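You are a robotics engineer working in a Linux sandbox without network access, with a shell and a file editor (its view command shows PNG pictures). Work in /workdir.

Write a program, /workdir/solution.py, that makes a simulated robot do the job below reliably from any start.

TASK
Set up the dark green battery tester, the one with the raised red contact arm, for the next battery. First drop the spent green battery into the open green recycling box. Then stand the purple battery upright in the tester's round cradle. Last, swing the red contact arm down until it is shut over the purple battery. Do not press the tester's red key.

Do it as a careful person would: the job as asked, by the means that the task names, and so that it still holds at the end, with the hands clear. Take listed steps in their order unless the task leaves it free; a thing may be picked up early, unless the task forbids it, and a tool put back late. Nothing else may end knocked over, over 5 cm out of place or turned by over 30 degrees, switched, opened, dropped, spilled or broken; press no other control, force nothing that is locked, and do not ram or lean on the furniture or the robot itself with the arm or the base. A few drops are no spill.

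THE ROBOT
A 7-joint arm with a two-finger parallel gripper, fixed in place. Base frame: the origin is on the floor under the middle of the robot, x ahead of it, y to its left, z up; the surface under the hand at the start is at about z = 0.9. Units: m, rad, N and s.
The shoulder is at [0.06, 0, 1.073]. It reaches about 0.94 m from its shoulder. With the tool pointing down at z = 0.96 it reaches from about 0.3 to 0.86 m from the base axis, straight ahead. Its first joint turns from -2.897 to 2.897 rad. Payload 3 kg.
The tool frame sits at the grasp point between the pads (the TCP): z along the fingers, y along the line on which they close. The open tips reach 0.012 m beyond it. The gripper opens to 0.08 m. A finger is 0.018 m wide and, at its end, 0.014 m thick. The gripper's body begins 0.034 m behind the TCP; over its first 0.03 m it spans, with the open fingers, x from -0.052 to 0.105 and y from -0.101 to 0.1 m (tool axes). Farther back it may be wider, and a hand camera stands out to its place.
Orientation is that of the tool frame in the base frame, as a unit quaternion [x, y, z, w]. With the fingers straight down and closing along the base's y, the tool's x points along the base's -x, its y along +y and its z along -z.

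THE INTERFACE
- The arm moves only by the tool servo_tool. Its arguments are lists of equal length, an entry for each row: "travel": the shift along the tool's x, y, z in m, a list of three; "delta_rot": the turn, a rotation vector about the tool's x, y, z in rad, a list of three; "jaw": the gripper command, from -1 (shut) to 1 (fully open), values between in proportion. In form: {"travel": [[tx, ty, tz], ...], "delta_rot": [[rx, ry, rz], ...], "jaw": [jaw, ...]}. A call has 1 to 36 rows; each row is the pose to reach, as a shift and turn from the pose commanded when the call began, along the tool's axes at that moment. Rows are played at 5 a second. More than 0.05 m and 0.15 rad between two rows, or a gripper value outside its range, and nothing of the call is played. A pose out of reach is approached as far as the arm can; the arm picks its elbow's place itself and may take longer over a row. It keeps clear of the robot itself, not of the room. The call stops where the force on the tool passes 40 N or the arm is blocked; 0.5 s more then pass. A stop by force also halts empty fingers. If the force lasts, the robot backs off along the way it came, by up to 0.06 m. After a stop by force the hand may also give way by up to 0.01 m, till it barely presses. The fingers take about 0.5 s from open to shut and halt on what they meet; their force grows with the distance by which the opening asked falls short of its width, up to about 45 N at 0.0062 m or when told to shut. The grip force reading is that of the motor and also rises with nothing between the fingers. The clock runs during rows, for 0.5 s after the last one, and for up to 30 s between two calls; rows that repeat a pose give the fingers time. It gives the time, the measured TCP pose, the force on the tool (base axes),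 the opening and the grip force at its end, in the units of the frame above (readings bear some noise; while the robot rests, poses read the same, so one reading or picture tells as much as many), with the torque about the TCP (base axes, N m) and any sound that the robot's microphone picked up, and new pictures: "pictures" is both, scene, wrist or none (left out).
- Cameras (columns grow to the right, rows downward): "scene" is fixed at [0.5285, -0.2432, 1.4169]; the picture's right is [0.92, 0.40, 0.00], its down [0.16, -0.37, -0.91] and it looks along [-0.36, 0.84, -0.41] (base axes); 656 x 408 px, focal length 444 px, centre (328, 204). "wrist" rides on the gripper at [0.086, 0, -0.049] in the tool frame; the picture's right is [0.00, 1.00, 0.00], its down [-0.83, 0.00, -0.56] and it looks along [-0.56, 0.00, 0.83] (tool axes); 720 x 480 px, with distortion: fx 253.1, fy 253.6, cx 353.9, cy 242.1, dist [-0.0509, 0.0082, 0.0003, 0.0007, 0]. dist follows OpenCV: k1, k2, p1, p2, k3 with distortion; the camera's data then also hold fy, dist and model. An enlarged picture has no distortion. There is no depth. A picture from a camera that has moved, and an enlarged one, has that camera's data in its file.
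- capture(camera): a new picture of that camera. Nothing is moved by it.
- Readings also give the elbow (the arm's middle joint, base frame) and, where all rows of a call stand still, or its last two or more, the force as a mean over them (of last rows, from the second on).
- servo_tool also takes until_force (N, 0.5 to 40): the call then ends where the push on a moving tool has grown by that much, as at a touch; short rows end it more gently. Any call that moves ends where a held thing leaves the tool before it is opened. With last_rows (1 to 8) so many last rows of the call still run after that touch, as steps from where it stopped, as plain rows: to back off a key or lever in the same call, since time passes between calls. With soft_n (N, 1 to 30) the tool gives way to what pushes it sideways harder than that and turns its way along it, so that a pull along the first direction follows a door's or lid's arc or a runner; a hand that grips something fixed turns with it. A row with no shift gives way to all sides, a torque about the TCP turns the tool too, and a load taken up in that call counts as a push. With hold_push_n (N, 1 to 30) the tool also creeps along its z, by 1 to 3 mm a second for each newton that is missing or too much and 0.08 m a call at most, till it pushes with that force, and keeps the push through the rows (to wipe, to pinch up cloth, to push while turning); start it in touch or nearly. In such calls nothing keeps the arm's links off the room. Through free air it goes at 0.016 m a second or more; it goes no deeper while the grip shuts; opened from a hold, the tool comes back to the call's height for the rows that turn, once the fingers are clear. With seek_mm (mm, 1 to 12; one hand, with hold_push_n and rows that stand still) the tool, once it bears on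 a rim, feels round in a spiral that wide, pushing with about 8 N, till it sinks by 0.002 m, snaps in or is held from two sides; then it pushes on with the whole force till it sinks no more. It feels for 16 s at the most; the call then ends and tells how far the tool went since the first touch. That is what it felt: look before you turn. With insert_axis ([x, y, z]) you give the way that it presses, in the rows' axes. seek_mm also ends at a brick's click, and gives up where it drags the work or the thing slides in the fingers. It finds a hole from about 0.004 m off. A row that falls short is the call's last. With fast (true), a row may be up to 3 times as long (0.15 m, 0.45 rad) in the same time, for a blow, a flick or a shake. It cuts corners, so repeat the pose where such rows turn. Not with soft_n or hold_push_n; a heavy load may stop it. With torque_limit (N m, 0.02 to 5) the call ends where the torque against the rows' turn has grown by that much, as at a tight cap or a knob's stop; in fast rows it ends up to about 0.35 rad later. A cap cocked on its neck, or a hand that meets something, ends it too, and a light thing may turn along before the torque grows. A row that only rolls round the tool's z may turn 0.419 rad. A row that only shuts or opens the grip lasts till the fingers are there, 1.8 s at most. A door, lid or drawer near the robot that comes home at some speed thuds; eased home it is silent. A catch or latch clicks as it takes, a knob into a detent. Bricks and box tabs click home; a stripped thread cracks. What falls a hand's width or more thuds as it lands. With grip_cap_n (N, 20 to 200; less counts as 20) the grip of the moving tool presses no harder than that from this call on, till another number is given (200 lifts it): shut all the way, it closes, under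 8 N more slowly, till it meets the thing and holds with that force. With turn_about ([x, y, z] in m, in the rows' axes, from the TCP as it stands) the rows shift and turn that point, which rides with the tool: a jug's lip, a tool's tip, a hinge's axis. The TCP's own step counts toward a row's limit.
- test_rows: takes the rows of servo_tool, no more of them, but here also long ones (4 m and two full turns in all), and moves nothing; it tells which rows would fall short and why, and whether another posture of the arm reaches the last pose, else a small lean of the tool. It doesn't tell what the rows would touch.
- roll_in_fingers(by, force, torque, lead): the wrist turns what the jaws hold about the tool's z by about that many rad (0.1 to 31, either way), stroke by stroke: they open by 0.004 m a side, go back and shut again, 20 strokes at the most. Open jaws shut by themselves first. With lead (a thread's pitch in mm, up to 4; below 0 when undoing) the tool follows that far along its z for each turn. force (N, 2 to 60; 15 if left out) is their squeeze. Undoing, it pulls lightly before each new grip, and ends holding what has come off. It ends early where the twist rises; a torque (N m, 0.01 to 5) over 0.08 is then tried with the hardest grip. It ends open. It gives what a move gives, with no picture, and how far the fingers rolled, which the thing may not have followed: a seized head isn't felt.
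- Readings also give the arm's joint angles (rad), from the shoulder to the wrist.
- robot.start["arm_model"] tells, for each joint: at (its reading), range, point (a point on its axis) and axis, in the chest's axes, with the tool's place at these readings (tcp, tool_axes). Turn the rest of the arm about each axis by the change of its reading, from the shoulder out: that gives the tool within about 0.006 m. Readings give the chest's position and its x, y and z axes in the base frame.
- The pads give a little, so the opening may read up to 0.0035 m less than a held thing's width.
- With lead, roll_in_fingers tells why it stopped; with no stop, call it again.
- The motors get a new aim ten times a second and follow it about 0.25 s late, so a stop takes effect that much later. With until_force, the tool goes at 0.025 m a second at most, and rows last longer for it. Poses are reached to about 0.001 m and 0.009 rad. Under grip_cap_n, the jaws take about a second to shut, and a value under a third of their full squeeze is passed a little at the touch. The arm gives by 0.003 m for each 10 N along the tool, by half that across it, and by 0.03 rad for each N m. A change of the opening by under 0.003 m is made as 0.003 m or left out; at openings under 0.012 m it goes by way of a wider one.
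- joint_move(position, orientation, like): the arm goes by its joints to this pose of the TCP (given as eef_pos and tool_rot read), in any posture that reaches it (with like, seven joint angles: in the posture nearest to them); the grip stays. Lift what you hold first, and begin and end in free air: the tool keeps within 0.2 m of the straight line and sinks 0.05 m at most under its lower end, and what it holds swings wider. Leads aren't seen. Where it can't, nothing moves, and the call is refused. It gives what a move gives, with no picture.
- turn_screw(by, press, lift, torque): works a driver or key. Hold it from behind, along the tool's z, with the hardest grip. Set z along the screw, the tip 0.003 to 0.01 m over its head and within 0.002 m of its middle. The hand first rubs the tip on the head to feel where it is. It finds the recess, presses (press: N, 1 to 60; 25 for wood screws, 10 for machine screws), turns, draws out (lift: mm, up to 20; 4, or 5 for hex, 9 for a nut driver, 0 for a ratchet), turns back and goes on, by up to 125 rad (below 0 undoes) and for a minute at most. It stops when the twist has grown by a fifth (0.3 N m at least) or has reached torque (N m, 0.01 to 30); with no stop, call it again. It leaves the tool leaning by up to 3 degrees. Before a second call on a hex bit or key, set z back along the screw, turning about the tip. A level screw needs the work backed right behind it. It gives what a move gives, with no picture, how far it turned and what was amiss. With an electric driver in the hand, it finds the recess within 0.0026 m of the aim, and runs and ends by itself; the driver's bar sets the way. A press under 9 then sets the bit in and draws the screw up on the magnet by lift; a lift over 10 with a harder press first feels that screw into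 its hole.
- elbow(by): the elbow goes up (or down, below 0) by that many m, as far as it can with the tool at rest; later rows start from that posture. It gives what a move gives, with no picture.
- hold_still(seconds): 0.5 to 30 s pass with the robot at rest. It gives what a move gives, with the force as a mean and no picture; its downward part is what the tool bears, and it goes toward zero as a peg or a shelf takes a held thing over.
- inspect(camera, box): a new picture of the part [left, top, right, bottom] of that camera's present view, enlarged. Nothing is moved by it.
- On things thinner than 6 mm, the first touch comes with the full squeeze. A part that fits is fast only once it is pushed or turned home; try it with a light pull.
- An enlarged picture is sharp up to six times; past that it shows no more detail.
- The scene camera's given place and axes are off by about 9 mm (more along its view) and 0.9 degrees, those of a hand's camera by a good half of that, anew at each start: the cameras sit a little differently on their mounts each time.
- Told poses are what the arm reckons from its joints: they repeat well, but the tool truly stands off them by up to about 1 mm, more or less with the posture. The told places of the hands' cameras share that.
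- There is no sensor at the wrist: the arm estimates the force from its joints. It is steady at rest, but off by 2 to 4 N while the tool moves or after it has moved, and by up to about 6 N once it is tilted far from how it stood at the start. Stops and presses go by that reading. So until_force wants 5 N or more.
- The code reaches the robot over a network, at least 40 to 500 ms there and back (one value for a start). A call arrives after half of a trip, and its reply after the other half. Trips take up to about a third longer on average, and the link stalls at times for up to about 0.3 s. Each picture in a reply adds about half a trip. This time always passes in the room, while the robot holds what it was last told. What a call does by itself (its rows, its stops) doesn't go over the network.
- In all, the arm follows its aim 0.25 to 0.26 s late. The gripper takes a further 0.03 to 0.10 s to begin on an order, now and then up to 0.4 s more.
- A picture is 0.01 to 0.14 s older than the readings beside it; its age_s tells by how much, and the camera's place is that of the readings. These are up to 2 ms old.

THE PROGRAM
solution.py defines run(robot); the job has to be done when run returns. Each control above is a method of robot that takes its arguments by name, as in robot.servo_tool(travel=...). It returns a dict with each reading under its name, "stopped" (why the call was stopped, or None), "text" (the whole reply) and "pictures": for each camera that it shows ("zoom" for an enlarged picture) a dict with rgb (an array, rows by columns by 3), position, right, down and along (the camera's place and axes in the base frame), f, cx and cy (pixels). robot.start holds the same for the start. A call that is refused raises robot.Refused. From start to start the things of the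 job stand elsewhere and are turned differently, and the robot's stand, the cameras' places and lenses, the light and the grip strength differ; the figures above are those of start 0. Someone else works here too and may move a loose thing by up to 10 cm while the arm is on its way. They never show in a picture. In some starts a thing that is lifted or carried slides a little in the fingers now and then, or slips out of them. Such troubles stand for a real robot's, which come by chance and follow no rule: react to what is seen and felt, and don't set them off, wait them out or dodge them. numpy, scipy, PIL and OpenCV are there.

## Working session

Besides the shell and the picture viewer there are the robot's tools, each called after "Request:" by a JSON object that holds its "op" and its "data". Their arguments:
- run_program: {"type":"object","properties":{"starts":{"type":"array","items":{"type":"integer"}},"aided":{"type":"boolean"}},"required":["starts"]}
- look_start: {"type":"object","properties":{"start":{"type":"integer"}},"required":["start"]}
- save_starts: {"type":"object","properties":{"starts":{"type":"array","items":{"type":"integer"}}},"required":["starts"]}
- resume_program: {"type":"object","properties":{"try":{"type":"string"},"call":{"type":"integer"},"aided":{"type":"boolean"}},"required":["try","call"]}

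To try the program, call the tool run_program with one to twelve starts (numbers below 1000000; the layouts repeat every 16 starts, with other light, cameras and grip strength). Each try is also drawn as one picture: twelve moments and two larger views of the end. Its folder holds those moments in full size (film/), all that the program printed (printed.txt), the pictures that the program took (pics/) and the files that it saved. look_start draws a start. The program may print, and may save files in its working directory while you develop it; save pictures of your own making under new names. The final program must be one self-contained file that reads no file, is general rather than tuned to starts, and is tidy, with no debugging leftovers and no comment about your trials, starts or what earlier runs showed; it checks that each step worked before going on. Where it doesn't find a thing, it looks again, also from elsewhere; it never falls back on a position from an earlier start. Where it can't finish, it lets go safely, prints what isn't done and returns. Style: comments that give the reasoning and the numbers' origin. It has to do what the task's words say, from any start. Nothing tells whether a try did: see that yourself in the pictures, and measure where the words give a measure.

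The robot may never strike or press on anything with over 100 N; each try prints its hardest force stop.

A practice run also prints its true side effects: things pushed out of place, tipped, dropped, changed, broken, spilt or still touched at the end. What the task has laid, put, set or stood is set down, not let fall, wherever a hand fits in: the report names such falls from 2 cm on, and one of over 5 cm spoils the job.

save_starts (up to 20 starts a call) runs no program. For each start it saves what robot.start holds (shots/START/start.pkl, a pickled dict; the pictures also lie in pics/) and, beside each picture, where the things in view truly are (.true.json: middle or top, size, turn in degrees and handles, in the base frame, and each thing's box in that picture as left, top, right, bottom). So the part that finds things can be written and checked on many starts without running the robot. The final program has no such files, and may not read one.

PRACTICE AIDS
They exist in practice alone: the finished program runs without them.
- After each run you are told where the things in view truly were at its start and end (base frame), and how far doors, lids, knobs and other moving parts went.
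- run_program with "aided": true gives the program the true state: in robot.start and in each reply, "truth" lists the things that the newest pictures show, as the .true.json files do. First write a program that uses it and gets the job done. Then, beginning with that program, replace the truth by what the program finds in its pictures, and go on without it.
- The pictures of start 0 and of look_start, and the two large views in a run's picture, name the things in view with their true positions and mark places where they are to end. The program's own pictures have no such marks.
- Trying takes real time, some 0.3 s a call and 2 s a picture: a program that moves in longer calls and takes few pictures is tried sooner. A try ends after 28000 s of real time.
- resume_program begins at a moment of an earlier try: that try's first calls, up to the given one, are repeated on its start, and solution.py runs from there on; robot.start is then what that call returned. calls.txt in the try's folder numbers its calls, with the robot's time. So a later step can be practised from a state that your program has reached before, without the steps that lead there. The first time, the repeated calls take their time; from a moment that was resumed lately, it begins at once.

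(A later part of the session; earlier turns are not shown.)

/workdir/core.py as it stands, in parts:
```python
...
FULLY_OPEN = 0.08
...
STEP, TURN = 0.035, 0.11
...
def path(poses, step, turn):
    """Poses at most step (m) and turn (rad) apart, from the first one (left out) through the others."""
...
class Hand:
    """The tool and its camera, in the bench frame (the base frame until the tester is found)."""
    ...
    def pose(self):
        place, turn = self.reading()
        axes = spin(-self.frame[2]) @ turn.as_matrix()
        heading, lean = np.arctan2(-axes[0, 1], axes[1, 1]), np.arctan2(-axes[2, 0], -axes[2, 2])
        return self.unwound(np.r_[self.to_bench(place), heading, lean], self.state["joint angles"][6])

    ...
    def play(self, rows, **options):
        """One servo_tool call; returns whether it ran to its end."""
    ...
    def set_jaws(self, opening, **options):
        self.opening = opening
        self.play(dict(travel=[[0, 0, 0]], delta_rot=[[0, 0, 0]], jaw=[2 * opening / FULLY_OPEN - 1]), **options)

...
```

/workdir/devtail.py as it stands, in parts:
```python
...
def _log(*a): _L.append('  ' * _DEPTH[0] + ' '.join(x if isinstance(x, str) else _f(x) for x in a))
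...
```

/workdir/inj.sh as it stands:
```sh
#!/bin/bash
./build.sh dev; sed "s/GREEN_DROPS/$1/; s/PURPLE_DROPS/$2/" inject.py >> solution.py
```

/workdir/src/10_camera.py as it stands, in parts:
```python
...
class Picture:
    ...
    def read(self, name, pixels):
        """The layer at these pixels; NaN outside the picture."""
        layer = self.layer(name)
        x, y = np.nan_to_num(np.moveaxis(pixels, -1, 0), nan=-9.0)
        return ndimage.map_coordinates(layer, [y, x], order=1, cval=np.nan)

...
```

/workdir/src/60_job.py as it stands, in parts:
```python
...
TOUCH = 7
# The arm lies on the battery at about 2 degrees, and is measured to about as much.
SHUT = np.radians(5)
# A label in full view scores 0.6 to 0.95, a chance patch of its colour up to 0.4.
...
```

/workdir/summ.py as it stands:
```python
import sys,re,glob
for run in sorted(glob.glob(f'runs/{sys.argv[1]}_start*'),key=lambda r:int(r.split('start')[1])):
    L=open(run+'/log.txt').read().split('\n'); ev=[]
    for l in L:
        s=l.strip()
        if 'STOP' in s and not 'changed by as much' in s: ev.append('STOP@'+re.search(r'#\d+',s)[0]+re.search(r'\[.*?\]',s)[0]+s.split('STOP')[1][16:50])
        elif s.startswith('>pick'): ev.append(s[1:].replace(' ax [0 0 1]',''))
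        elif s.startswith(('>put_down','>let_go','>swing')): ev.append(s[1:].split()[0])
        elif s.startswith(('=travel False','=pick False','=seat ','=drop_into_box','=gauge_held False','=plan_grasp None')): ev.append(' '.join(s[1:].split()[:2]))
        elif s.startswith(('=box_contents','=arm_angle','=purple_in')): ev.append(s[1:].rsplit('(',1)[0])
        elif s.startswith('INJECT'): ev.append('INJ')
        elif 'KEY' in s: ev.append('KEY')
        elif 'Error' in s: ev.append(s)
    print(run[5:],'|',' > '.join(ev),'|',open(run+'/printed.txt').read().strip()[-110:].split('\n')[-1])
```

Request:
{"op": "run_program", "data": {"starts": [2016,2017,2018,2019,2020,2021,2022,2023,2024,2025,2026,2028], "aided": true}}

```text
start 2016: the program ran to its end; ended at 122 s after 93 calls; force stops 0; side effects: none; picture: runs/022_start2016/film.png
truly, at the start (base frame, m): battery middle [0.267, 0.536, 0.965], turned -135.0 degrees; battery recycling box middle [0.361, 0.636, 0.965], turned -46.0 degrees; battery middle [0.307, 0.218, 0.93], turned 119.0 degrees; battery cradle top [0.267, 0.536, 0.935], turned -45.0 degrees; battery tester contact arm middle [0.307, 0.576, 1.052], turned to 105.0 degrees (shut 0.0, open 105.0); soap press lever middle [0.042, 0.65, 1.217], turned to -0.0 degrees (shut 0.0, open 55.0); soap press ram middle [0.069, 0.677, 1.051], slid to 0.0 (shut 0.0, open 0.037); soap press punch middle [0.069, 0.677, 1.001], slid to -0.0 (shut 0.0, open 0.01); soap bar middle [-0.014, 0.477, 0.913], turned -45.0 degrees; soap bar middle [-0.091, 0.555, 0.913], turned -45.0 degrees; duster middle [0.206, 0.867, 1.309], its own corners [[0.125, 0.938, 1.238], [0.271, 0.789, 1.242], [0.284, 0.801, 1.24], [0.139, 0.95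, 1.242]], 13% lying open
truly, at the end (base frame, m): battery recycling box middle [0.358, 0.633, 0.965], turned -47.0 degrees; battery middle [0.268, 0.536, 0.965], turned 165.0 degrees; battery cradle top [0.267, 0.536, 0.935], turned -45.0 degrees; battery tester contact arm middle [0.262, 0.531, 1.005], turned to 1.4 degrees (shut 0.0, open 105.0); battery test key middle [0.304, 0.46, 0.942], slid to -0.0 (shut 0.0, open 0.003); light bulb middle [0.38, 0.282, 0.956], turned -135.0 degrees; soap press lever middle [0.042, 0.65, 1.217], turned to -0.0 degrees (shut 0.0, open 55.0); light bulb middle [0.437, 0.225, 0.956], turned -135.0 degrees; soap press ram middle [0.069, 0.677, 1.051], slid to 0.0 (shut 0.0, open 0.037); soap bar middle [-0.014, 0.477, 0.913], turned -45.0 degrees; soap press punch middle [0.069, 0.677, 1.001], slid to -0.0 (shut 0.0, open 0.01); light bulb middle [0.494, 0.168, 0.956], turned -135.0 degrees; bulb test key middle [0.55, 0.274, 0.957], slid to -0.0 (shut 0.0, open 0.003)
truly, parts that move: battery tester contact arm turns from 0 (shut) to 105 (open) degrees: 105 at the start, 1.3 to 105 on the way, 1.4 at the end; soap press lever turns from 0 (shut) to 55 (open) degrees: -0 at the start, -0 to -0 on the way, -0 at the end; soap press ram slides from 0 (shut) to 37 (open) mm: 0 at the start, 0 to 0 on the way, 0 at the end; soap press punch slides from 0 (shut) to 10 (open) mm: -0 at the start, -0 to -0 on the way, -0 at the end; battery test key slides from 0 (shut) to 3 (open) mm: -0 at the start, -0 to -0 on the way, -0 at the end; bulb test key slides from 0 (shut) to 3 (open) mm: -0 at the start, -0 to -0 on the way, -0 at the end
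Done.

start 2017: the program ran to its end; ended at 107 s after 92 calls; force stops 0; side effects: none; picture: runs/022_start2017/film.png
truly, at the start (base frame, m): battery middle [0.267, 0.536, 0.965], turned -135.0 degrees; battery recycling box middle [0.486, 0.536, 0.965], turned -45.0 degrees; battery middle [0.228, 0.312, 0.93], turned -177.0 degrees; battery cradle top [0.267, 0.536, 0.935], turned -45.0 degrees; battery tester contact arm middle [0.307, 0.576, 1.052], turned to 105.0 degrees (shut 0.0, open 105.0); light bulb middle [0.38, 0.281, 0.956], turned -135.0 degrees; soap cube middle [0.467, 0.475, 1.533], turned -48.0 degrees; light bulb middle [0.437, 0.225, 0.956], turned -135.0 degrees; soap cube middle [0.535, 0.405, 1.533], turned -47.0 degrees; battery test key middle [0.304, 0.46, 0.942], slid to -0.0 (shut 0.0, open 0.003); light bulb middle [0.494, 0.168, 0.956], turned -135.0 degrees; soap cube middle [0.607, 0.339, 1.533], turned -48.0 degrees; wax pot middle [0.363, 0.594, 1.545], turned -49.0 degrees; bulb test key middle [0.55, 0.274, 0.957], slid to -0.0 (shut 0.0, open 0.003); soap cube middle [0.676, 0.268, 1.533], turned -44.0 degrees
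truly, at the end (base frame, m): battery recycling box middle [0.485, 0.535, 0.965], turned -45.0 degrees; battery middle [0.268, 0.536, 0.965], turned -117.0 degrees; battery cradle top [0.267, 0.536, 0.935], turned -45.0 degrees; battery tester contact arm middle [0.262, 0.531, 1.005], turned to 1.4 degrees (shut 0.0, open 105.0); battery test key middle [0.304, 0.46, 0.942], slid to -0.0 (shut 0.0, open 0.003); light bulb middle [0.38, 0.281, 0.956], turned -135.0 degrees; soap press lever middle [0.042, 0.65, 1.217], turned to -0.0 degrees (shut 0.0, open 55.0); soap bar middle [0.045, 0.419, 0.913], turned -45.0 degrees; light bulb middle [0.437, 0.225, 0.956], turned -135.0 degrees; soap press ram middle [0.069, 0.677, 1.051], slid to 0.0 (shut 0.0, open 0.037); soap press punch middle [0.069, 0.677, 1.001], slid to -0.0 (shut 0.0, open 0.01); soap cube middle [0.467, 0.475, 1.533], turned -48.0 degrees; soap bar middle [-0.033, 0.497, 0.913], turned -45.0 degrees; wax pot middle [0.363, 0.594, 1.545], turned -49.0 degrees; light bulb middle [0.494, 0.168, 0.956], turned -135.0 degrees; bulb test key middle [0.55, 0.274, 0.957], slid to -0.0 (shut 0.0, open 0.003)
truly, parts that move: battery tester contact arm turns from 0 (shut) to 105 (open) degrees: 105 at the start, 1.3 to 105 on the way, 1.4 at the end; battery test key slides from 0 (shut) to 3 (open) mm: -0 at the start, -0 to -0 on the way, -0 at the end; bulb test key slides from 0 (shut) to 3 (open) mm: -0 at the start, -0 to -0 on the way, -0 at the end; soap press lever turns from 0 (shut) to 55 (open) degrees: -0 at the start, -0 to -0 on the way, -0 at the end; soap press ram slides from 0 (shut) to 37 (open) mm: 0 at the start, 0 to 0 on the way, 0 at the end; soap press punch slides from 0 (shut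) to 10 (open) mm: -0 at the start, -0 to -0 on the way, -0 at the end
Done.

start 2018: the program ran to its end; ended at 108 s after 86 calls; force stops 0; side effects: none; picture: runs/022_start2018/film.png
truly, at the start (base frame, m): battery middle [0.267, 0.536, 0.965], turned -135.0 degrees; battery recycling box middle [0.46, 0.563, 0.965], turned -45.0 degrees; battery middle [0.264, 0.198, 0.93], turned -60.0 degrees; battery cradle top [0.267, 0.536, 0.935], turned -45.0 degrees; battery tester contact arm middle [0.307, 0.576, 1.052], turned to 105.0 degrees (shut 0.0, open 105.0); soap press lever middle [0.042, 0.65, 1.217], turned to -0.0 degrees (shut 0.0, open 55.0); soap press ram middle [0.069, 0.677, 1.051], slid to 0.0 (shut 0.0, open 0.037); soap press punch middle [0.069, 0.677, 1.001], slid to -0.0 (shut 0.0, open 0.01); soap bar middle [0.018, 0.446, 0.913], turned -45.0 degrees; battery test key middle [0.304, 0.46, 0.942], slid to -0.0 (shut 0.0, open 0.003)
truly, at the end (base frame, m): battery recycling box middle [0.458, 0.561, 0.965], turned -45.0 degrees; battery middle [0.267, 0.536, 0.965], turned 90.0 degrees; battery cradle top [0.267, 0.536, 0.935], turned -45.0 degrees; battery tester contact arm middle [0.262, 0.531, 1.005], turned to 1.4 degrees (shut 0.0, open 105.0); battery test key middle [0.304, 0.46, 0.942], slid to -0.0 (shut 0.0, open 0.003); light bulb middle [0.38, 0.282, 0.956], turned -135.0 degrees; soap press lever middle [0.042, 0.65, 1.217], turned to -0.0 degrees (shut 0.0, open 55.0); light bulb middle [0.437, 0.225, 0.956], turned -135.0 degrees; soap bar middle [0.018, 0.446, 0.913], turned -45.0 degrees; soap press ram middle [0.069, 0.677, 1.051], slid to 0.0 (shut 0.0, open 0.037); soap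 press punch middle [0.069, 0.677, 1.001], slid to -0.0 (shut 0.0, open 0.01); light bulb middle [0.494, 0.168, 0.956], turned -135.0 degrees; bulb test key middle [0.55, 0.274, 0.957], slid to -0.0 (shut 0.0, open 0.003); soap bar middle [-0.06, 0.524, 0.913], turned -45.0 degrees
truly, parts that move: battery tester contact arm turns from 0 (shut) to 105 (open) degrees: 105 at the start, 1.3 to 105 on the way, 1.4 at the end; soap press lever turns from 0 (shut) to 55 (open) degrees: -0 at the start, -0 to -0 on the way, -0 at the end; soap press ram slides from 0 (shut) to 37 (open) mm: 0 at the start, 0 to 0 on the way, 0 at the end; soap press punch slides from 0 (shut) to 10 (open) mm: -0 at the start, -0 to -0 on the way, -0 at the end; battery test key slides from 0 (shut) to 3 (open) mm: -0 at the start, -0 to -0 on the way, -0 at the end; bulb test key slides from 0 (shut) to 3 (open) mm: -0 at the start, -0 to -0 on the way, -0 at the end
Done.

start 2019: the program ran to its end; ended at 121 s after 82 calls; force stops 0; side effects: none; picture: runs/022_start2019/film.png
truly, at the start (base frame, m): battery middle [0.303, 0.571, 0.965], turned -135.0 degrees; battery recycling box middle [0.494, 0.599, 0.965], turned -45.0 degrees; battery middle [0.11, 0.332, 0.93], turned -135.0 degrees; battery cradle top [0.303, 0.571, 0.935], turned -45.0 degrees; battery tester contact arm middle [0.342, 0.611, 1.052], turned to 105.0 degrees (shut 0.0, open 105.0); soap press lever middle [0.078, 0.686, 1.217], turned to -0.0 degrees (shut 0.0, open 55.0); soap press ram middle [0.105, 0.713, 1.051], slid to 0.0 (shut 0.0, open 0.037); battery test key middle [0.339, 0.495, 0.942], slid to -0.0 (shut 0.0, open 0.003); soap press punch middle [0.105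, 0.713, 1.001], slid to -0.0 (shut 0.0, open 0.01); soap bar middle [0.052, 0.482, 0.913], turned -45.0 degrees; light bulb middle [0.416, 0.317, 0.956], turned -135.0 degrees; soap bar middle [-0.026, 0.56, 0.913], turned -45.0 degrees; duster middle [0.242, 0.902, 1.309], its own corners [[0.16, 0.973, 1.238], [0.306, 0.824, 1.242], [0.319, 0.837, 1.24], [0.175, 0.985, 1.242]], 13% lying open
truly, at the end (base frame, m): battery recycling box middle [0.493, 0.598, 0.965], turned -45.0 degrees; battery middle [0.301, 0.572, 0.965], turned -75.0 degrees; battery cradle top [0.303, 0.571, 0.935], turned -45.0 degrees; battery tester contact arm middle [0.298, 0.566, 1.006], turned to 2.8 degrees (shut 0.0, open 105.0); battery test key middle [0.339, 0.495, 0.942], slid to -0.0 (shut 0.0, open 0.003); light bulb middle [0.416, 0.317, 0.956], turned -135.0 degrees; soap press lever middle [0.078, 0.686, 1.217], turned to -0.0 degrees (shut 0.0, open 55.0); light bulb middle [0.472, 0.26, 0.956], turned -135.0 degrees; soap bar middle [0.052, 0.482, 0.913], turned -45.0 degrees; soap press ram middle [0.105, 0.713, 1.051], slid to 0.0 (shut 0.0, open 0.037); soap press punch middle [0.105, 0.713, 1.001], slid to -0.0 (shut 0.0, open 0.01); light bulb middle [0.529, 0.204, 0.956], turned -135.0 degrees; bulb test key middle [0.585, 0.31, 0.957], slid to -0.0 (shut 0.0, open 0.003); soap bar middle [-0.026, 0.56, 0.913], turned -45.0 degrees
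truly, parts that move: battery tester contact arm turns from 0 (shut) to 105 (open) degrees: 105 at the start, 1.3 to 105 on the way, 2.8 at the end; soap press lever turns from 0 (shut) to 55 (open) degrees: -0 at the start, -0 to -0 on the way, -0 at the end; soap press ram slides from 0 (shut) to 37 (open) mm: 0 at the start, 0 to 0 on the way, 0 at the end; battery test key slides from 0 (shut) to 3 (open) mm: -0 at the start, -0 to -0 on the way, -0 at the end; soap press punch slides from 0 (shut) to 10 (open) mm: -0 at the start, -0 to -0 on the way, -0 at the end; bulb test key slides from 0 (shut) to 3 (open) mm: -0 at the start, -0 to -0 on the way, -0 at the end
Done.

start 2020: the program ran to its end; ended at 148 s after 122 calls; force stops 0; side effects: none; picture: runs/022_start2020/film.png
truly, at the start (base frame, m): battery middle [0.267, 0.536, 0.965], turned -135.0 degrees; battery recycling box middle [0.492, 0.53, 0.965], turned -45.0 degrees; battery middle [0.303, 0.129, 0.93], turned -66.0 degrees; battery cradle top [0.267, 0.536, 0.935], turned -45.0 degrees; battery tester contact arm middle [0.307, 0.576, 1.052], turned to 105.0 degrees (shut 0.0, open 105.0); battery test key middle [0.304, 0.46, 0.942], slid to -0.0 (shut 0.0, open 0.003); light bulb middle [0.38, 0.281, 0.956], turned -135.0 degrees; soap press lever middle [0.042, 0.65, 1.217], turned to -0.0 degrees (shut 0.0, open 55.0); light bulb middle [0.437, 0.225, 0.956], turned -135.0 degrees; bulb test key middle [0.55, 0.274, 0.957], slid to -0.0 (shut 0.0, open 0.003); light bulb middle [0.494, 0.168, 0.956], turned -135.0 degrees
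truly, at the end (base frame, m): battery recycling box middle [0.492, 0.53, 0.965], turned -45.0 degrees; battery middle [0.267, 0.537, 0.965], turned 140.0 degrees; battery cradle top [0.267, 0.536, 0.935], turned -45.0 degrees; battery tester contact arm middle [0.262, 0.531, 1.006], turned to 2.8 degrees (shut 0.0, open 105.0); battery test key middle [0.304, 0.46, 0.942], slid to -0.0 (shut 0.0, open 0.003); light bulb middle [0.38, 0.281, 0.956], turned -135.0 degrees; soap press lever middle [0.042, 0.65, 1.217], turned to -0.0 degrees (shut 0.0, open 55.0); soap bar middle [0.05, 0.414, 0.913], turned -45.0 degrees; light bulb middle [0.437, 0.225, 0.956], turned -135.0 degrees; soap press ram middle [0.069, 0.677, 1.051], slid to 0.0 (shut 0.0, open 0.037); soap press punch middle [0.069, 0.677, 1.001], slid to -0.0 (shut 0.0, open 0.01); soap bar middle [-0.028, 0.491, 0.913], turned -45.0 degrees; light bulb middle [0.494, 0.168, 0.956], turned -135.0 degrees; bulb test key middle [0.55, 0.274, 0.957], slid to -0.0 (shut 0.0, open 0.003)
truly, parts that move: battery tester contact arm turns from 0 (shut) to 105 (open) degrees: 105 at the start, 1.8 to 105 on the way, 2.8 at the end; battery test key slides from 0 (shut) to 3 (open) mm: -0 at the start, -0 to -0 on the way, -0 at the end; soap press lever turns from 0 (shut) to 55 (open) degrees: -0 at the start, -0 to -0 on the way, -0 at the end; bulb test key slides from 0 (shut) to 3 (open) mm: -0 at the start, -0 to -0 on the way, -0 at the end; soap press ram slides from 0 (shut) to 37 (open) mm: 0 at the start, 0 to 0 on the way, 0 at the end; soap press punch slides from 0 (shut) to 10 (open) mm: -0 at the start, -0 to -0 on the way, -0 at the end
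Done.

start 2021: the program ran to its end; ended at 85 s after 80 calls; force stops 0; side effects: none; picture: runs/022_start2021/film.png
truly, at the start (base frame, m): battery middle [0.618, 0.14, 0.965], turned -180.0 degrees; battery recycling box middle [0.764, 0.029, 0.965], turned 70.0 degrees; battery middle [0.373, -0.18, 0.93], turned 34.0 degrees; battery cradle top [0.618, 0.14, 0.935], turned -90.0 degrees; battery tester contact arm middle [0.674, 0.14, 1.052], turned to 105.0 degrees (shut 0.0, open 105.0); light bulb middle [0.518, -0.12, 0.956], turned 180.0 degrees; light bulb middle [0.518, -0.2, 0.956], turned 180.0 degrees; light bulb middle [0.518, -0.28, 0.956], turned 180.0 degrees; bulb test key middle [0.633, -0.245, 0.957], slid to -0.0 (shut 0.0, open 0.003); paint tin middle [0.398, -0.42, 0.956], turned -90.0 degrees; battery test key middle [0.59, 0.06, 0.942], slid to -0.0 (shut 0.0, open 0.003)
truly, at the end (base frame, m): battery recycling box middle [0.762, 0.029, 0.965], turned 70.0 degrees; battery middle [0.619, 0.14, 0.965], turned -11.0 degrees; battery cradle top [0.618, 0.14, 0.935], turned -90.0 degrees; battery tester contact arm middle [0.611, 0.14, 1.005], turned to 1.4 degrees (shut 0.0, open 105.0); battery test key middle [0.59, 0.06, 0.942], slid to -0.0 (shut 0.0, open 0.003); light bulb middle [0.518, -0.12, 0.956], turned 180.0 degrees; soap press lever middle [0.54, 0.38, 1.217], turned to -0.0 degrees (shut 0.0, open 55.0); light bulb middle [0.518, -0.2, 0.956], turned 180.0 degrees; soap press ram middle [0.578, 0.38, 1.051], slid to 0.0 (shut 0.0, open 0.037); soap bar middle [0.378, 0.272, 0.913], turned -90.0 degrees; soap press punch middle [0.578, 0.38, 1.001], slid to -0.0 (shut 0.0, open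 0.01); light bulb middle [0.518, -0.28, 0.956], turned 180.0 degrees; bulb test key middle [0.633, -0.245, 0.957], slid to -0.0 (shut 0.0, open 0.003)
truly, parts that move: battery tester contact arm turns from 0 (shut) to 105 (open) degrees: 105 at the start, 1.3 to 105 on the way, 1.4 at the end; bulb test key slides from 0 (shut) to 3 (open) mm: -0 at the start, -0 to -0 on the way, -0 at the end; battery test key slides from 0 (shut) to 3 (open) mm: -0 at the start, -0 to -0 on the way, -0 at the end; soap press lever turns from 0 (shut) to 55 (open) degrees: -0 at the start, -0 to -0 on the way, -0 at the end; soap press ram slides from 0 (shut) to 37 (open) mm: 0 at the start, 0 to 0 on the way, 0 at the end; soap press punch slides from 0 (shut) to 10 (open) mm: -0 at the start, -0 to -0 on the way, -0 at the end
Done.

start 2022: the program ran to its end; ended at 119 s after 79 calls; force stops 0; side effects: none; picture: runs/022_start2022/film.png
truly, at the start (base frame, m): battery middle [0.267, 0.536, 0.965], turned -135.0 degrees; battery recycling box middle [0.44, 0.57, 0.965], turned -129.0 degrees; battery middle [0.311, 0.303, 0.93], turned -145.0 degrees; battery cradle top [0.267, 0.536, 0.935], turned -45.0 degrees; battery tester contact arm middle [0.307, 0.576, 1.052], turned to 105.0 degrees (shut 0.0, open 105.0); soap press lever middle [0.042, 0.65, 1.217], turned to -0.0 degrees (shut 0.0, open 55.0); light bulb middle [0.38, 0.281, 0.956], turned -135.0 degrees; battery test key middle [0.304, 0.46, 0.942], slid to -0.0 (shut 0.0, open 0.003); light bulb middle [0.437, 0.225, 0.956], turned -135.0 degrees
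truly, at the end (base frame, m): battery recycling box middle [0.44, 0.568, 0.965], turned -130.0 degrees; battery middle [0.268, 0.536, 0.965], turned -87.0 degrees; battery cradle top [0.267, 0.536, 0.935], turned -45.0 degrees; battery tester contact arm middle [0.262, 0.531, 1.005], turned to 1.4 degrees (shut 0.0, open 105.0); battery test key middle [0.304, 0.46, 0.942], slid to -0.0 (shut 0.0, open 0.003); light bulb middle [0.38, 0.281, 0.956], turned -135.0 degrees; soap press lever middle [0.042, 0.65, 1.217], turned to -0.0 degrees (shut 0.0, open 55.0); light bulb middle [0.437, 0.225, 0.956], turned -135.0 degrees; soap press ram middle [0.069, 0.677, 1.051], slid to 0.0 (shut 0.0, open 0.037); soap bar middle [-0.012, 0.476, 0.913], turned -45.0 degrees; soap press punch middle [0.069, 0.677, 1.001], slid to -0.0 (shut 0.0, open 0.01); light bulb middle [0.494, 0.168, 0.956], turned -135.0 degrees; bulb test key middle [0.55, 0.274, 0.957], slid to -0.0 (shut 0.0, open 0.003)
truly, parts that move: battery tester contact arm turns from 0 (shut) to 105 (open) degrees: 105 at the start, 1.3 to 105 on the way, 1.4 at the end; soap press lever turns from 0 (shut) to 55 (open) degrees: -0 at the start, -0 to -0 on the way, -0 at the end; battery test key slides from 0 (shut) to 3 (open) mm: -0 at the start, -0 to -0 on the way, -0 at the end; soap press ram slides from 0 (shut) to 37 (open) mm: 0 at the start, 0 to 0 on the way, 0 at the end; soap press punch slides from 0 (shut) to 10 (open) mm: -0 at the start, -0 to -0 on the way, -0 at the end; bulb test key slides from 0 (shut) to 3 (open) mm: -0 at the start, -0 to -0 on the way, -0 at the end
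Done.

start 2023: the program ran to its end; ended at 101 s after 83 calls; force stops 0; side effects: none; picture: runs/022_start2023/film.png
truly, at the start (base frame, m): battery middle [0.267, 0.536, 0.965], turned -135.0 degrees; battery recycling box middle [0.486, 0.517, 0.965], turned 105.0 degrees; battery middle [0.217, 0.286, 0.93], turned 131.0 degrees; battery cradle top [0.267, 0.536, 0.935], turned -45.0 degrees; battery tester contact arm middle [0.307, 0.576, 1.052], turned to 105.0 degrees (shut 0.0, open 105.0); light bulb middle [0.437, 0.225, 0.956], turned -135.0 degrees; light bulb middle [0.494, 0.168, 0.956], turned -135.0 degrees; light bulb middle [0.38, 0.281, 0.956], turned -135.0 degrees; paint tin middle [0.508, -0.016, 0.956], turned -45.0 degrees; bulb test key middle [0.55, 0.274, 0.957], slid to -0.0 (shut 0.0, open 0.003); paint tin middle [0.593, 0.069, 0.956], turned -45.0 degrees; battery test key middle [0.304, 0.46, 0.942], slid to -0.0 (shut 0.0, open 0.003)
truly, at the end (base frame, m): battery recycling box middle [0.484, 0.515, 0.965], turned 105.0 degrees; battery middle [0.267, 0.536, 0.965], turned -139.0 degrees; battery cradle top [0.267, 0.536, 0.935], turned -45.0 degrees; battery tester contact arm middle [0.262, 0.531, 1.005], turned to 1.4 degrees (shut 0.0, open 105.0); battery test key middle [0.304, 0.46, 0.942], slid to -0.0 (shut 0.0, open 0.003); light bulb middle [0.38, 0.281, 0.956], turned -135.0 degrees; soap press lever middle [0.042, 0.65, 1.217], turned to -0.0 degrees (shut 0.0, open 55.0); light bulb middle [0.437, 0.225, 0.956], turned -135.0 degrees; soap press ram middle [0.069, 0.677, 1.051], slid to 0.0 (shut 0.0, open 0.037); soap bar middle [0.011, 0.453, 0.913], turned -45.0 degrees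; soap press punch middle [0.069, 0.677, 1.001], slid to -0.0 (shut 0.0, open 0.01); light bulb middle [0.494, 0.168, 0.956], turned -135.0 degrees; bulb test key middle [0.55, 0.274, 0.957], slid to -0.0 (shut 0.0, open 0.003); soap bar middle [-0.067, 0.531, 0.913], turned -45.0 degrees
truly, parts that move: battery tester contact arm turns from 0 (shut) to 105 (open) degrees: 105 at the start, 1.3 to 105 on the way, 1.4 at the end; bulb test key slides from 0 (shut) to 3 (open) mm: -0 at the start, -0 to -0 on the way, -0 at the end; battery test key slides from 0 (shut) to 3 (open) mm: -0 at the start, -0 to -0 on the way, -0 at the end; soap press lever turns from 0 (shut) to 55 (open) degrees: -0 at the start, -0 to -0 on the way, -0 at the end; soap press ram slides from 0 (shut) to 37 (open) mm: 0 at the start, 0 to 0 on the way, 0 at the end; soap press punch slides from 0 (shut) to 10 (open) mm: -0 at the start, -0 to -0 on the way, -0 at the end
Done.

start 2024: the program ran to its end; ended at 114 s after 77 calls; force stops 0; side effects: none; picture: runs/022_start2024/film.png
truly, at the start (base frame, m): battery middle [0.267, 0.536, 0.965], turned -135.0 degrees; battery recycling box middle [0.355, 0.658, 0.965], turned 142.0 degrees; battery middle [0.271, 0.278, 0.93], turned -39.0 degrees; battery cradle top [0.267, 0.536, 0.935], turned -45.0 degrees; battery tester contact arm middle [0.307, 0.576, 1.052], turned to 105.0 degrees (shut 0.0, open 105.0); light bulb middle [0.38, 0.281, 0.956], turned -135.0 degrees; battery test key middle [0.304, 0.46, 0.942], slid to -0.0 (shut 0.0, open 0.003); light bulb middle [0.437, 0.225, 0.956], turned -135.0 degrees; soap press lever middle [0.042, 0.65, 1.217], turned to -0.0 degrees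 (shut 0.0, open 55.0); light bulb middle [0.494, 0.168, 0.956], turned -135.0 degrees; bulb test key middle [0.55, 0.274, 0.957], slid to -0.0 (shut 0.0, open 0.003)
truly, at the end (base frame, m): battery recycling box middle [0.352, 0.656, 0.965], turned 142.0 degrees; battery middle [0.268, 0.536, 0.965], turned 35.0 degrees; battery cradle top [0.267, 0.536, 0.935], turned -45.0 degrees; battery tester contact arm middle [0.262, 0.531, 1.005], turned to 1.4 degrees (shut 0.0, open 105.0); battery test key middle [0.304, 0.46, 0.942], slid to -0.0 (shut 0.0, open 0.003); light bulb middle [0.38, 0.281, 0.956], turned -135.0 degrees; soap press lever middle [0.042, 0.65, 1.217], turned to -0.0 degrees (shut 0.0, open 55.0); light bulb middle [0.437, 0.225, 0.956], turned -135.0 degrees; soap press ram middle [0.069, 0.677, 1.051], slid to 0.0 (shut 0.0, open 0.037); soap press punch middle [0.069, 0.677, 1.001], slid to -0.0 (shut 0.0, open 0.01); light bulb middle [0.494, 0.168, 0.956], turned -135.0 degrees; bulb test key middle [0.55, 0.274, 0.957], slid to -0.0 (shut 0.0, open 0.003); soap bar middle [-0.062, 0.525, 0.913], turned -45.0 degrees
truly, parts that move: battery tester contact arm turns from 0 (shut) to 105 (open) degrees: 105 at the start, 1.3 to 105 on the way, 1.4 at the end; battery test key slides from 0 (shut) to 3 (open) mm: -0 at the start, -0 to -0 on the way, -0 at the end; soap press lever turns from 0 (shut) to 55 (open) degrees: -0 at the start, -0 to -0 on the way, -0 at the end; bulb test key slides from 0 (shut) to 3 (open) mm: -0 at the start, -0 to -0 on the way, -0 at the end; soap press ram slides from 0 (shut) to 37 (open) mm: 0 at the start, 0 to 0 on the way, 0 at the end; soap press punch slides from 0 (shut) to 10 (open) mm: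 -0 at the start, -0 to -0 on the way, -0 at the end
Done.

start 2025: the program ran to its end; ended at 121 s after 88 calls; force stops 0; side effects: none; picture: runs/022_start2025/film.png
truly, at the start (base frame, m): battery middle [0.303, 0.501, 0.965], turned -135.0 degrees; battery recycling box middle [0.501, 0.511, 0.965], turned -146.0 degrees; battery middle [0.361, 0.026, 0.93], turned -26.0 degrees; battery cradle top [0.303, 0.501, 0.935], turned -45.0 degrees; battery tester contact arm middle [0.342, 0.54, 1.052], turned to 105.0 degrees (shut 0.0, open 105.0); soap press lever middle [0.078, 0.615, 1.217], turned to -0.0 degrees (shut 0.0, open 55.0); soap press ram middle [0.105, 0.642, 1.051], slid to 0.0 (shut 0.0, open 0.037); soap press punch middle [0.105, 0.642, 1.001], slid to -0.0 (shut 0.0, open 0.01); soap bar middle [0.015, 0.449, 0.913], turned -45.0 degrees; soap bar middle [0.093, 0.371, 0.913], turned -45.0 degrees; duster middle [0.242, 0.831, 1.309], its own corners [[0.16, 0.903, 1.238], [0.306, 0.753, 1.242], [0.319, 0.766, 1.24], [0.175, 0.915, 1.242]], 13% lying open; battery test key middle [0.339, 0.424, 0.942], slid to -0.0 (shut 0.0, open 0.003)
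truly, at the end (base frame, m): battery recycling box middle [0.499, 0.509, 0.965], turned -146.0 degrees; battery middle [0.303, 0.501, 0.965], turned -101.0 degrees; battery cradle top [0.303, 0.501, 0.935], turned -45.0 degrees; battery tester contact arm middle [0.298, 0.496, 1.006], turned to 2.8 degrees (shut 0.0, open 105.0); battery test key middle [0.339, 0.424, 0.942], slid to -0.0 (shut 0.0, open 0.003); light bulb middle [0.416, 0.246, 0.956], turned -135.0 degrees; soap press lever middle [0.078, 0.615, 1.217], turned to -0.0 degrees (shut 0.0, open 55.0); soap bar middle [0.093, 0.371, 0.913], turned -45.0 degrees; light bulb middle [0.472, 0.19, 0.956], turned -135.0 degrees; soap press ram middle [0.105, 0.642, 1.051], slid to 0.0 (shut 0.0, open 0.037); soap press punch middle [0.105, 0.642, 1.001], slid to -0.0 (shut 0.0, open 0.01); soap bar middle [0.015, 0.449, 0.913], turned -45.0 degrees; soap cube middle [0.502, 0.44, 1.533], turned -48.0 degrees; light bulb middle [0.529, 0.133, 0.956], turned -135.0 degrees; bulb test key middle [0.585, 0.239, 0.957], slid to -0.0 (shut 0.0, open 0.003); soap cube middle [0.571, 0.37, 1.533], turned -47.0 degrees
truly, parts that move: battery tester contact arm turns from 0 (shut) to 105 (open) degrees: 105 at the start, 2 to 105 on the way, 2.8 at the end; soap press lever turns from 0 (shut) to 55 (open) degrees: -0 at the start, -0 to -0 on the way, -0 at the end; soap press ram slides from 0 (shut) to 37 (open) mm: 0 at the start, 0 to 0 on the way, 0 at the end; soap press punch slides from 0 (shut) to 10 (open) mm: -0 at the start, -0 to -0 on the way, -0 at the end; battery test key slides from 0 (shut) to 3 (open) mm: -0 at the start, -0 to -0 on the way, -0 at the end; bulb test key slides from 0 (shut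) to 3 (open) mm: -0 at the start, -0 to -0 on the way, -0 at the end
Done.

start 2026: the program ran to its end; ended at 104 s after 82 calls; force stops 0; side effects: none; picture: runs/022_start2026/film.png
truly, at the start (base frame, m): battery middle [0.16, 0.618, 0.965], turned -90.0 degrees; battery recycling box middle [0.157, 0.77, 0.965], turned -2.0 degrees; battery middle [0.418, 0.326, 0.93], turned 58.0 degrees; battery cradle top [0.16, 0.618, 0.935], turned 0.0 degrees; battery tester contact arm middle [0.16, 0.674, 1.052], turned to 105.0 degrees (shut 0.0, open 105.0); soap press lever middle [-0.08, 0.54, 1.217], turned to -0.0 degrees (shut 0.0, open 55.0); soap press ram middle [-0.08, 0.578, 1.051], slid to 0.0 (shut 0.0, open 0.037); soap press punch middle [-0.08, 0.578, 1.001], slid to -0.0 (shut 0.0, open 0.01); duster middle [-0.117, 0.809, 1.309], its own corners [[-0.225, 0.802, 1.238], [-0.016, 0.799, 1.242], [-0.016, 0.817, 1.24], [-0.223, 0.82, 1.242]], 13% lying open; soap bar middle [0.077, 0.378, 0.913], turned 0.0 degrees; battery test key middle [0.24, 0.59, 0.942], slid to -0.0 (shut 0.0, open 0.003); soap bar middle [-0.033, 0.378, 0.913], turned 0.0 degrees
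truly, at the end (base frame, m): battery recycling box middle [0.155, 0.766, 0.965], turned -2.0 degrees; battery middle [0.16, 0.618, 0.965], turned 59.0 degrees; battery cradle top [0.16, 0.618, 0.935], turned 0.0 degrees; battery tester contact arm middle [0.16, 0.611, 1.006], turned to 2.8 degrees (shut 0.0, open 105.0); battery test key middle [0.24, 0.59, 0.942], slid to -0.0 (shut 0.0, open 0.003); light bulb middle [0.42, 0.518, 0.956], turned -90.0 degrees; soap press lever middle [-0.08, 0.54, 1.217], turned to -0.0 degrees (shut 0.0, open 55.0); soap bar middle [0.077, 0.378, 0.913], turned 0.0 degrees; light bulb middle [0.5, 0.518, 0.956], turned -90.0 degrees; soap press ram middle [-0.08, 0.578, 1.051], slid to 0.0 (shut 0.0, open 0.037); soap press punch middle [-0.08, 0.578, 1.001], slid to -0.0 (shut 0.0, open 0.01); soap bar middle [-0.033, 0.378, 0.913], turned 0.0 degrees; light bulb middle [0.58, 0.518, 0.956], turned -90.0 degrees; bulb test key middle [0.545, 0.633, 0.957], slid to -0.0 (shut 0.0, open 0.003)
truly, parts that move: battery tester contact arm turns from 0 (shut) to 105 (open) degrees: 105 at the start, 2 to 105 on the way, 2.8 at the end; soap press lever turns from 0 (shut) to 55 (open) degrees: -0 at the start, -0 to -0 on the way, -0 at the end; soap press ram slides from 0 (shut) to 37 (open) mm: 0 at the start, 0 to 0 on the way, 0 at the end; soap press punch slides from 0 (shut) to 10 (open) mm: -0 at the start, -0 to -0 on the way, -0 at the end; battery test key slides from 0 (shut) to 3 (open) mm: -0 at the start, -0 to -0 on the way, -0 at the end; bulb test key slides from 0 (shut) to 3 (open) mm: -0 at the start, -0 to -0 on the way, -0 at the end
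Done.

start 2028: the program ran to its end; ended at 87 s after 82 calls; force stops 0; side effects: none; picture: runs/022_start2028/film.png
truly, at the start (base frame, m): battery middle [0.303, 0.571, 0.965], turned -135.0 degrees; battery recycling box middle [0.521, 0.556, 0.965], turned 35.0 degrees; battery middle [0.286, 0.439, 0.93], turned -29.0 degrees; battery cradle top [0.303, 0.571, 0.935], turned -45.0 degrees; battery tester contact arm middle [0.342, 0.611, 1.052], turned to 105.0 degrees (shut 0.0, open 105.0); light bulb middle [0.416, 0.317, 0.956], turned -135.0 degrees; soap press lever middle [0.078, 0.686, 1.217], turned to -0.0 degrees (shut 0.0, open 55.0); battery test key middle [0.339, 0.495, 0.942], slid to -0.0 (shut 0.0, open 0.003); light bulb middle [0.472, 0.26, 0.956], turned -135.0 degrees; soap press ram middle [0.105, 0.713, 1.051], slid to 0.0 (shut 0.0, open 0.037)
truly, at the end (base frame, m): battery recycling box middle [0.519, 0.555, 0.965], turned 35.0 degrees; battery middle [0.302, 0.572, 0.965], turned -29.0 degrees; battery cradle top [0.303, 0.571, 0.935], turned -45.0 degrees; battery tester contact arm middle [0.298, 0.566, 1.005], turned to 1.4 degrees (shut 0.0, open 105.0); battery test key middle [0.339, 0.495, 0.942], slid to -0.0 (shut 0.0, open 0.003); light bulb middle [0.416, 0.317, 0.956], turned -135.0 degrees; soap press lever middle [0.078, 0.686, 1.217], turned to -0.0 degrees (shut 0.0, open 55.0); light bulb middle [0.472, 0.26, 0.956], turned -135.0 degrees; soap press ram middle [0.105, 0.713, 1.051], slid to 0.0 (shut 0.0, open 0.037); soap bar middle [0.021, 0.513, 0.913], turned -45.0 degrees; soap press punch middle [0.105, 0.713, 1.001], slid to -0.0 (shut 0.0, open 0.01); light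 bulb middle [0.529, 0.204, 0.956], turned -135.0 degrees; bulb test key middle [0.585, 0.31, 0.957], slid to -0.0 (shut 0.0, open 0.003)
truly, parts that move: battery tester contact arm turns from 0 (shut) to 105 (open) degrees: 105 at the start, 1.3 to 105 on the way, 1.4 at the end; soap press lever turns from 0 (shut) to 55 (open) degrees: -0 at the start, -0 to -0 on the way, -0 at the end; battery test key slides from 0 (shut) to 3 (open) mm: -0 at the start, -0 to -0 on the way, -0 at the end; soap press ram slides from 0 (shut) to 37 (open) mm: 0 at the start, 0 to 0 on the way, 0 at the end; bulb test key slides from 0 (shut) to 3 (open) mm: -0 at the start, -0 to -0 on the way, -0 at the end; soap press punch slides from 0 (shut) to 10 (open) mm: -0 at the start, -0 to -0 on the way, -0 at the end
Done.
```

```bash
cd /workdir; python3 summ.py 022 | sed 's/pick green B(\[0 0 0.965\])/G/; s/drop_into_box True/drop/; s/box_contents/bc/g; s/ > let_go | Done.//; s/: the held thing left the tool; t/ LEFT/g; s/: it sank and bears again, or is/ SEEK/' | cut -c1-400; grep -h "arm_angle" runs/02[12]*/log.txt | awk '{gsub(/[(,)]/,""); printf "%.1f/%.2f ", $2*57.3, $3}'
```

```text
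022_start2016 | G > drop > bc 0.0011  > pick purple B([-0.1949 -0.253 0.93]) > seat False > let_go > put_down > pick purple B([-0.1692 -0.0799 0.93]) > seat True > swing > arm_angle (0.0349, 0.6042) 
022_start2017 | G > drop > bc 0.0002  > pick purple B([-0.1839 -0.1298 0.93]) > STOP@#50[-0.1148 -0.0004 0.9699 0.0026 0.3954]12: the held thing left the tool;  > travel False > seat False > let_go > pick purple B([-0.128 -0.0203 0.93]) > seat True > swing > arm_angle (0.0436, 0.5955) 
022_start2018 | G > drop > bc 0.0004  > pick purple B([-0.2402 -0.2371 0.93]) > seat True > swing > arm_angle (0.0436, 0.6469) 
022_start2019 | G > drop > bc 0.0003  > travel False > pick purple B([-0.3063 -0.0343 0.93]) > seat True > swing > arm_angle (0.0698, 0.5444) 
022_start2020 | G > STOP@#31[-0.0095 -0.0217 1.086 -0.1874 0.3871]4 LEFT > travel False > drop_into_box False > let_go > pick green B([-0.1659 -0.1471 0.9165] ax [0.966 0.259 0]) > drop > bc 0.0013  > pick purple B([-0.2578 -0.3141 0.93]) > travel False > seat False > let_go > pick purple B([-0.1176 -0.007 0.93]) > seat True > swing > arm_angle (0.0785, 0.6138) 
022_start2021 | G > drop > bc 0.0008  > pick purple B([-0.2411 -0.3187 0.93]) > seat True > swing > arm_angle (0.0524, 0.615) 
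022_start2022 | G > drop > bc 0.0004  > pick purple B([-0.132 -0.1963 0.93]) > STOP@#60[-0.0006 -0.0009 0.9745 0.0123 0.3869]1 SEEK  > seat True > swing > arm_angle (0.0262, 0.6465) 
022_start2023 | G > drop > bc 0.0008  > pick purple B([-0.2086 -0.1394 0.93]) > seat True > swing > arm_angle (0.0087, 0.6547) 
022_start2024 | G > drop > bc 0.0003  > pick purple B([-0.1786 -0.1843 0.93]) > seat True > swing > arm_angle (0.0087, 0.687) 
022_start2025 | G > drop > bc 0.0005  > pick purple B([-0.2942 -0.3764 0.93]) > seat True > swing > arm_angle (0.0262, 0.6531) 
022_start2026 | G > drop > bc 0.0007  > travel False > pick purple B([-0.2922 -0.2588 0.93]) > seat True > swing > arm_angle (0.0611, 0.6229) 
022_start2028 | G > drop > bc 0.0007  > pick purple B([-0.1008 -0.0825 0.93]) > seat True > swing > arm_angle (0.0262, 0.561) 
3.5/0.67 2.5/0.54 2.0/0.69 1.5/0.67 2.5/0.60 1.5/0.64 0.0/0.65 -0.5/0.58 2.0/0.60 2.5/0.60 2.5/0.65 4.0/0.54 4.5/0.61 3.0/0.61 1.5/0.65 0.5/0.65 0.5/0.69 1.5/0.65 3.5/0.62 1.5/0.56 
```

```bash
cd /workdir && python3 - <<'E'
def sub(p,a,b):
    s=open(p).read(); assert s.count(a)==1,(p,a,s.count(a)); open(p,'w').write(s.replace(a,b))
sub('src/60_job.py','''# The arm lies on the battery at about 2 degrees, and is measured to about as much.
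SHUT = np.radians(5)''','''# The arm lies on the battery at up to 3 degrees, and is measured to about as much.
SHUT = np.radians(6)''')
E
cp inject.py inject_old.py; cat > inject.py <<'E'

# ---- injected drops along the real carry paths (development only)
import os as _os
_rng = np.random.default_rng(int.from_bytes(_os.urandom(4), 'little'))
_budget = dict(green=GREEN_DROPS, purple=PURPLE_DROPS)
_move = Hand.move
def _move2(h, *poses, step=STEP, **options):
    j = _J[0]
    if j.held is not None and h.opening == 0 and _budget[j.kind] > 0 and not options and step == STEP:
        rows = path([h.pose, *poses], step, TURN)
        far = np.linalg.norm(rows[-1, :2] - h.pose[:2]) > .08
        risky = np.flatnonzero((rows[:, 0] > -.08) & (rows[:, 2] > .99)) if j.kind == 'green' or np.linalg.norm(rows[-1, :2]) < .03 else []
        if far and len(risky):
            _budget[j.kind] -= 1
            k = _rng.choice(risky); rows = rows[:k + 2][:36]; r = h.rows(rows)
            r['jaw'] = [-1.0] * len(rows); n = min(3, len(rows)); r['jaw'][-n:] = [2 * (h.state['width'] + .005) / FULLY_OPEN - 1] * n
            _log('INJECT', j.kind, rows[-1])
            h.play(r); h.set_jaws(0.0)
            return False
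    return _move(h, *poses, step=step, **options)
Hand.move = _move2
E
./inj.sh 1 2; cat > s2.sh <<'E'
python3 summ.py $1 | sed 's/pick green B(\[0 0 0.965\])/G/g; s/drop_into_box True/drop/; s/box_contents/bc/g; s/ > let_go | Done./ DONE/; s/: the held thing left the tool; t/ LEFT/g; s/: it sank and bears again, or is/ SEEK/g; s/ > travel False > seat False > let_go//g; s/ > travel False > drop_into_box False > let_go//g; s/pick purple B/P/g; s/pick green B/G/g; s/ > swing > arm_angle ([^)]*)//; s/plan_grasp None > pick False > let_go/NOGRASP/g' | cut -c1-${2:-520}
E
chmod +x s2.sh
```

```text
(no output)
```

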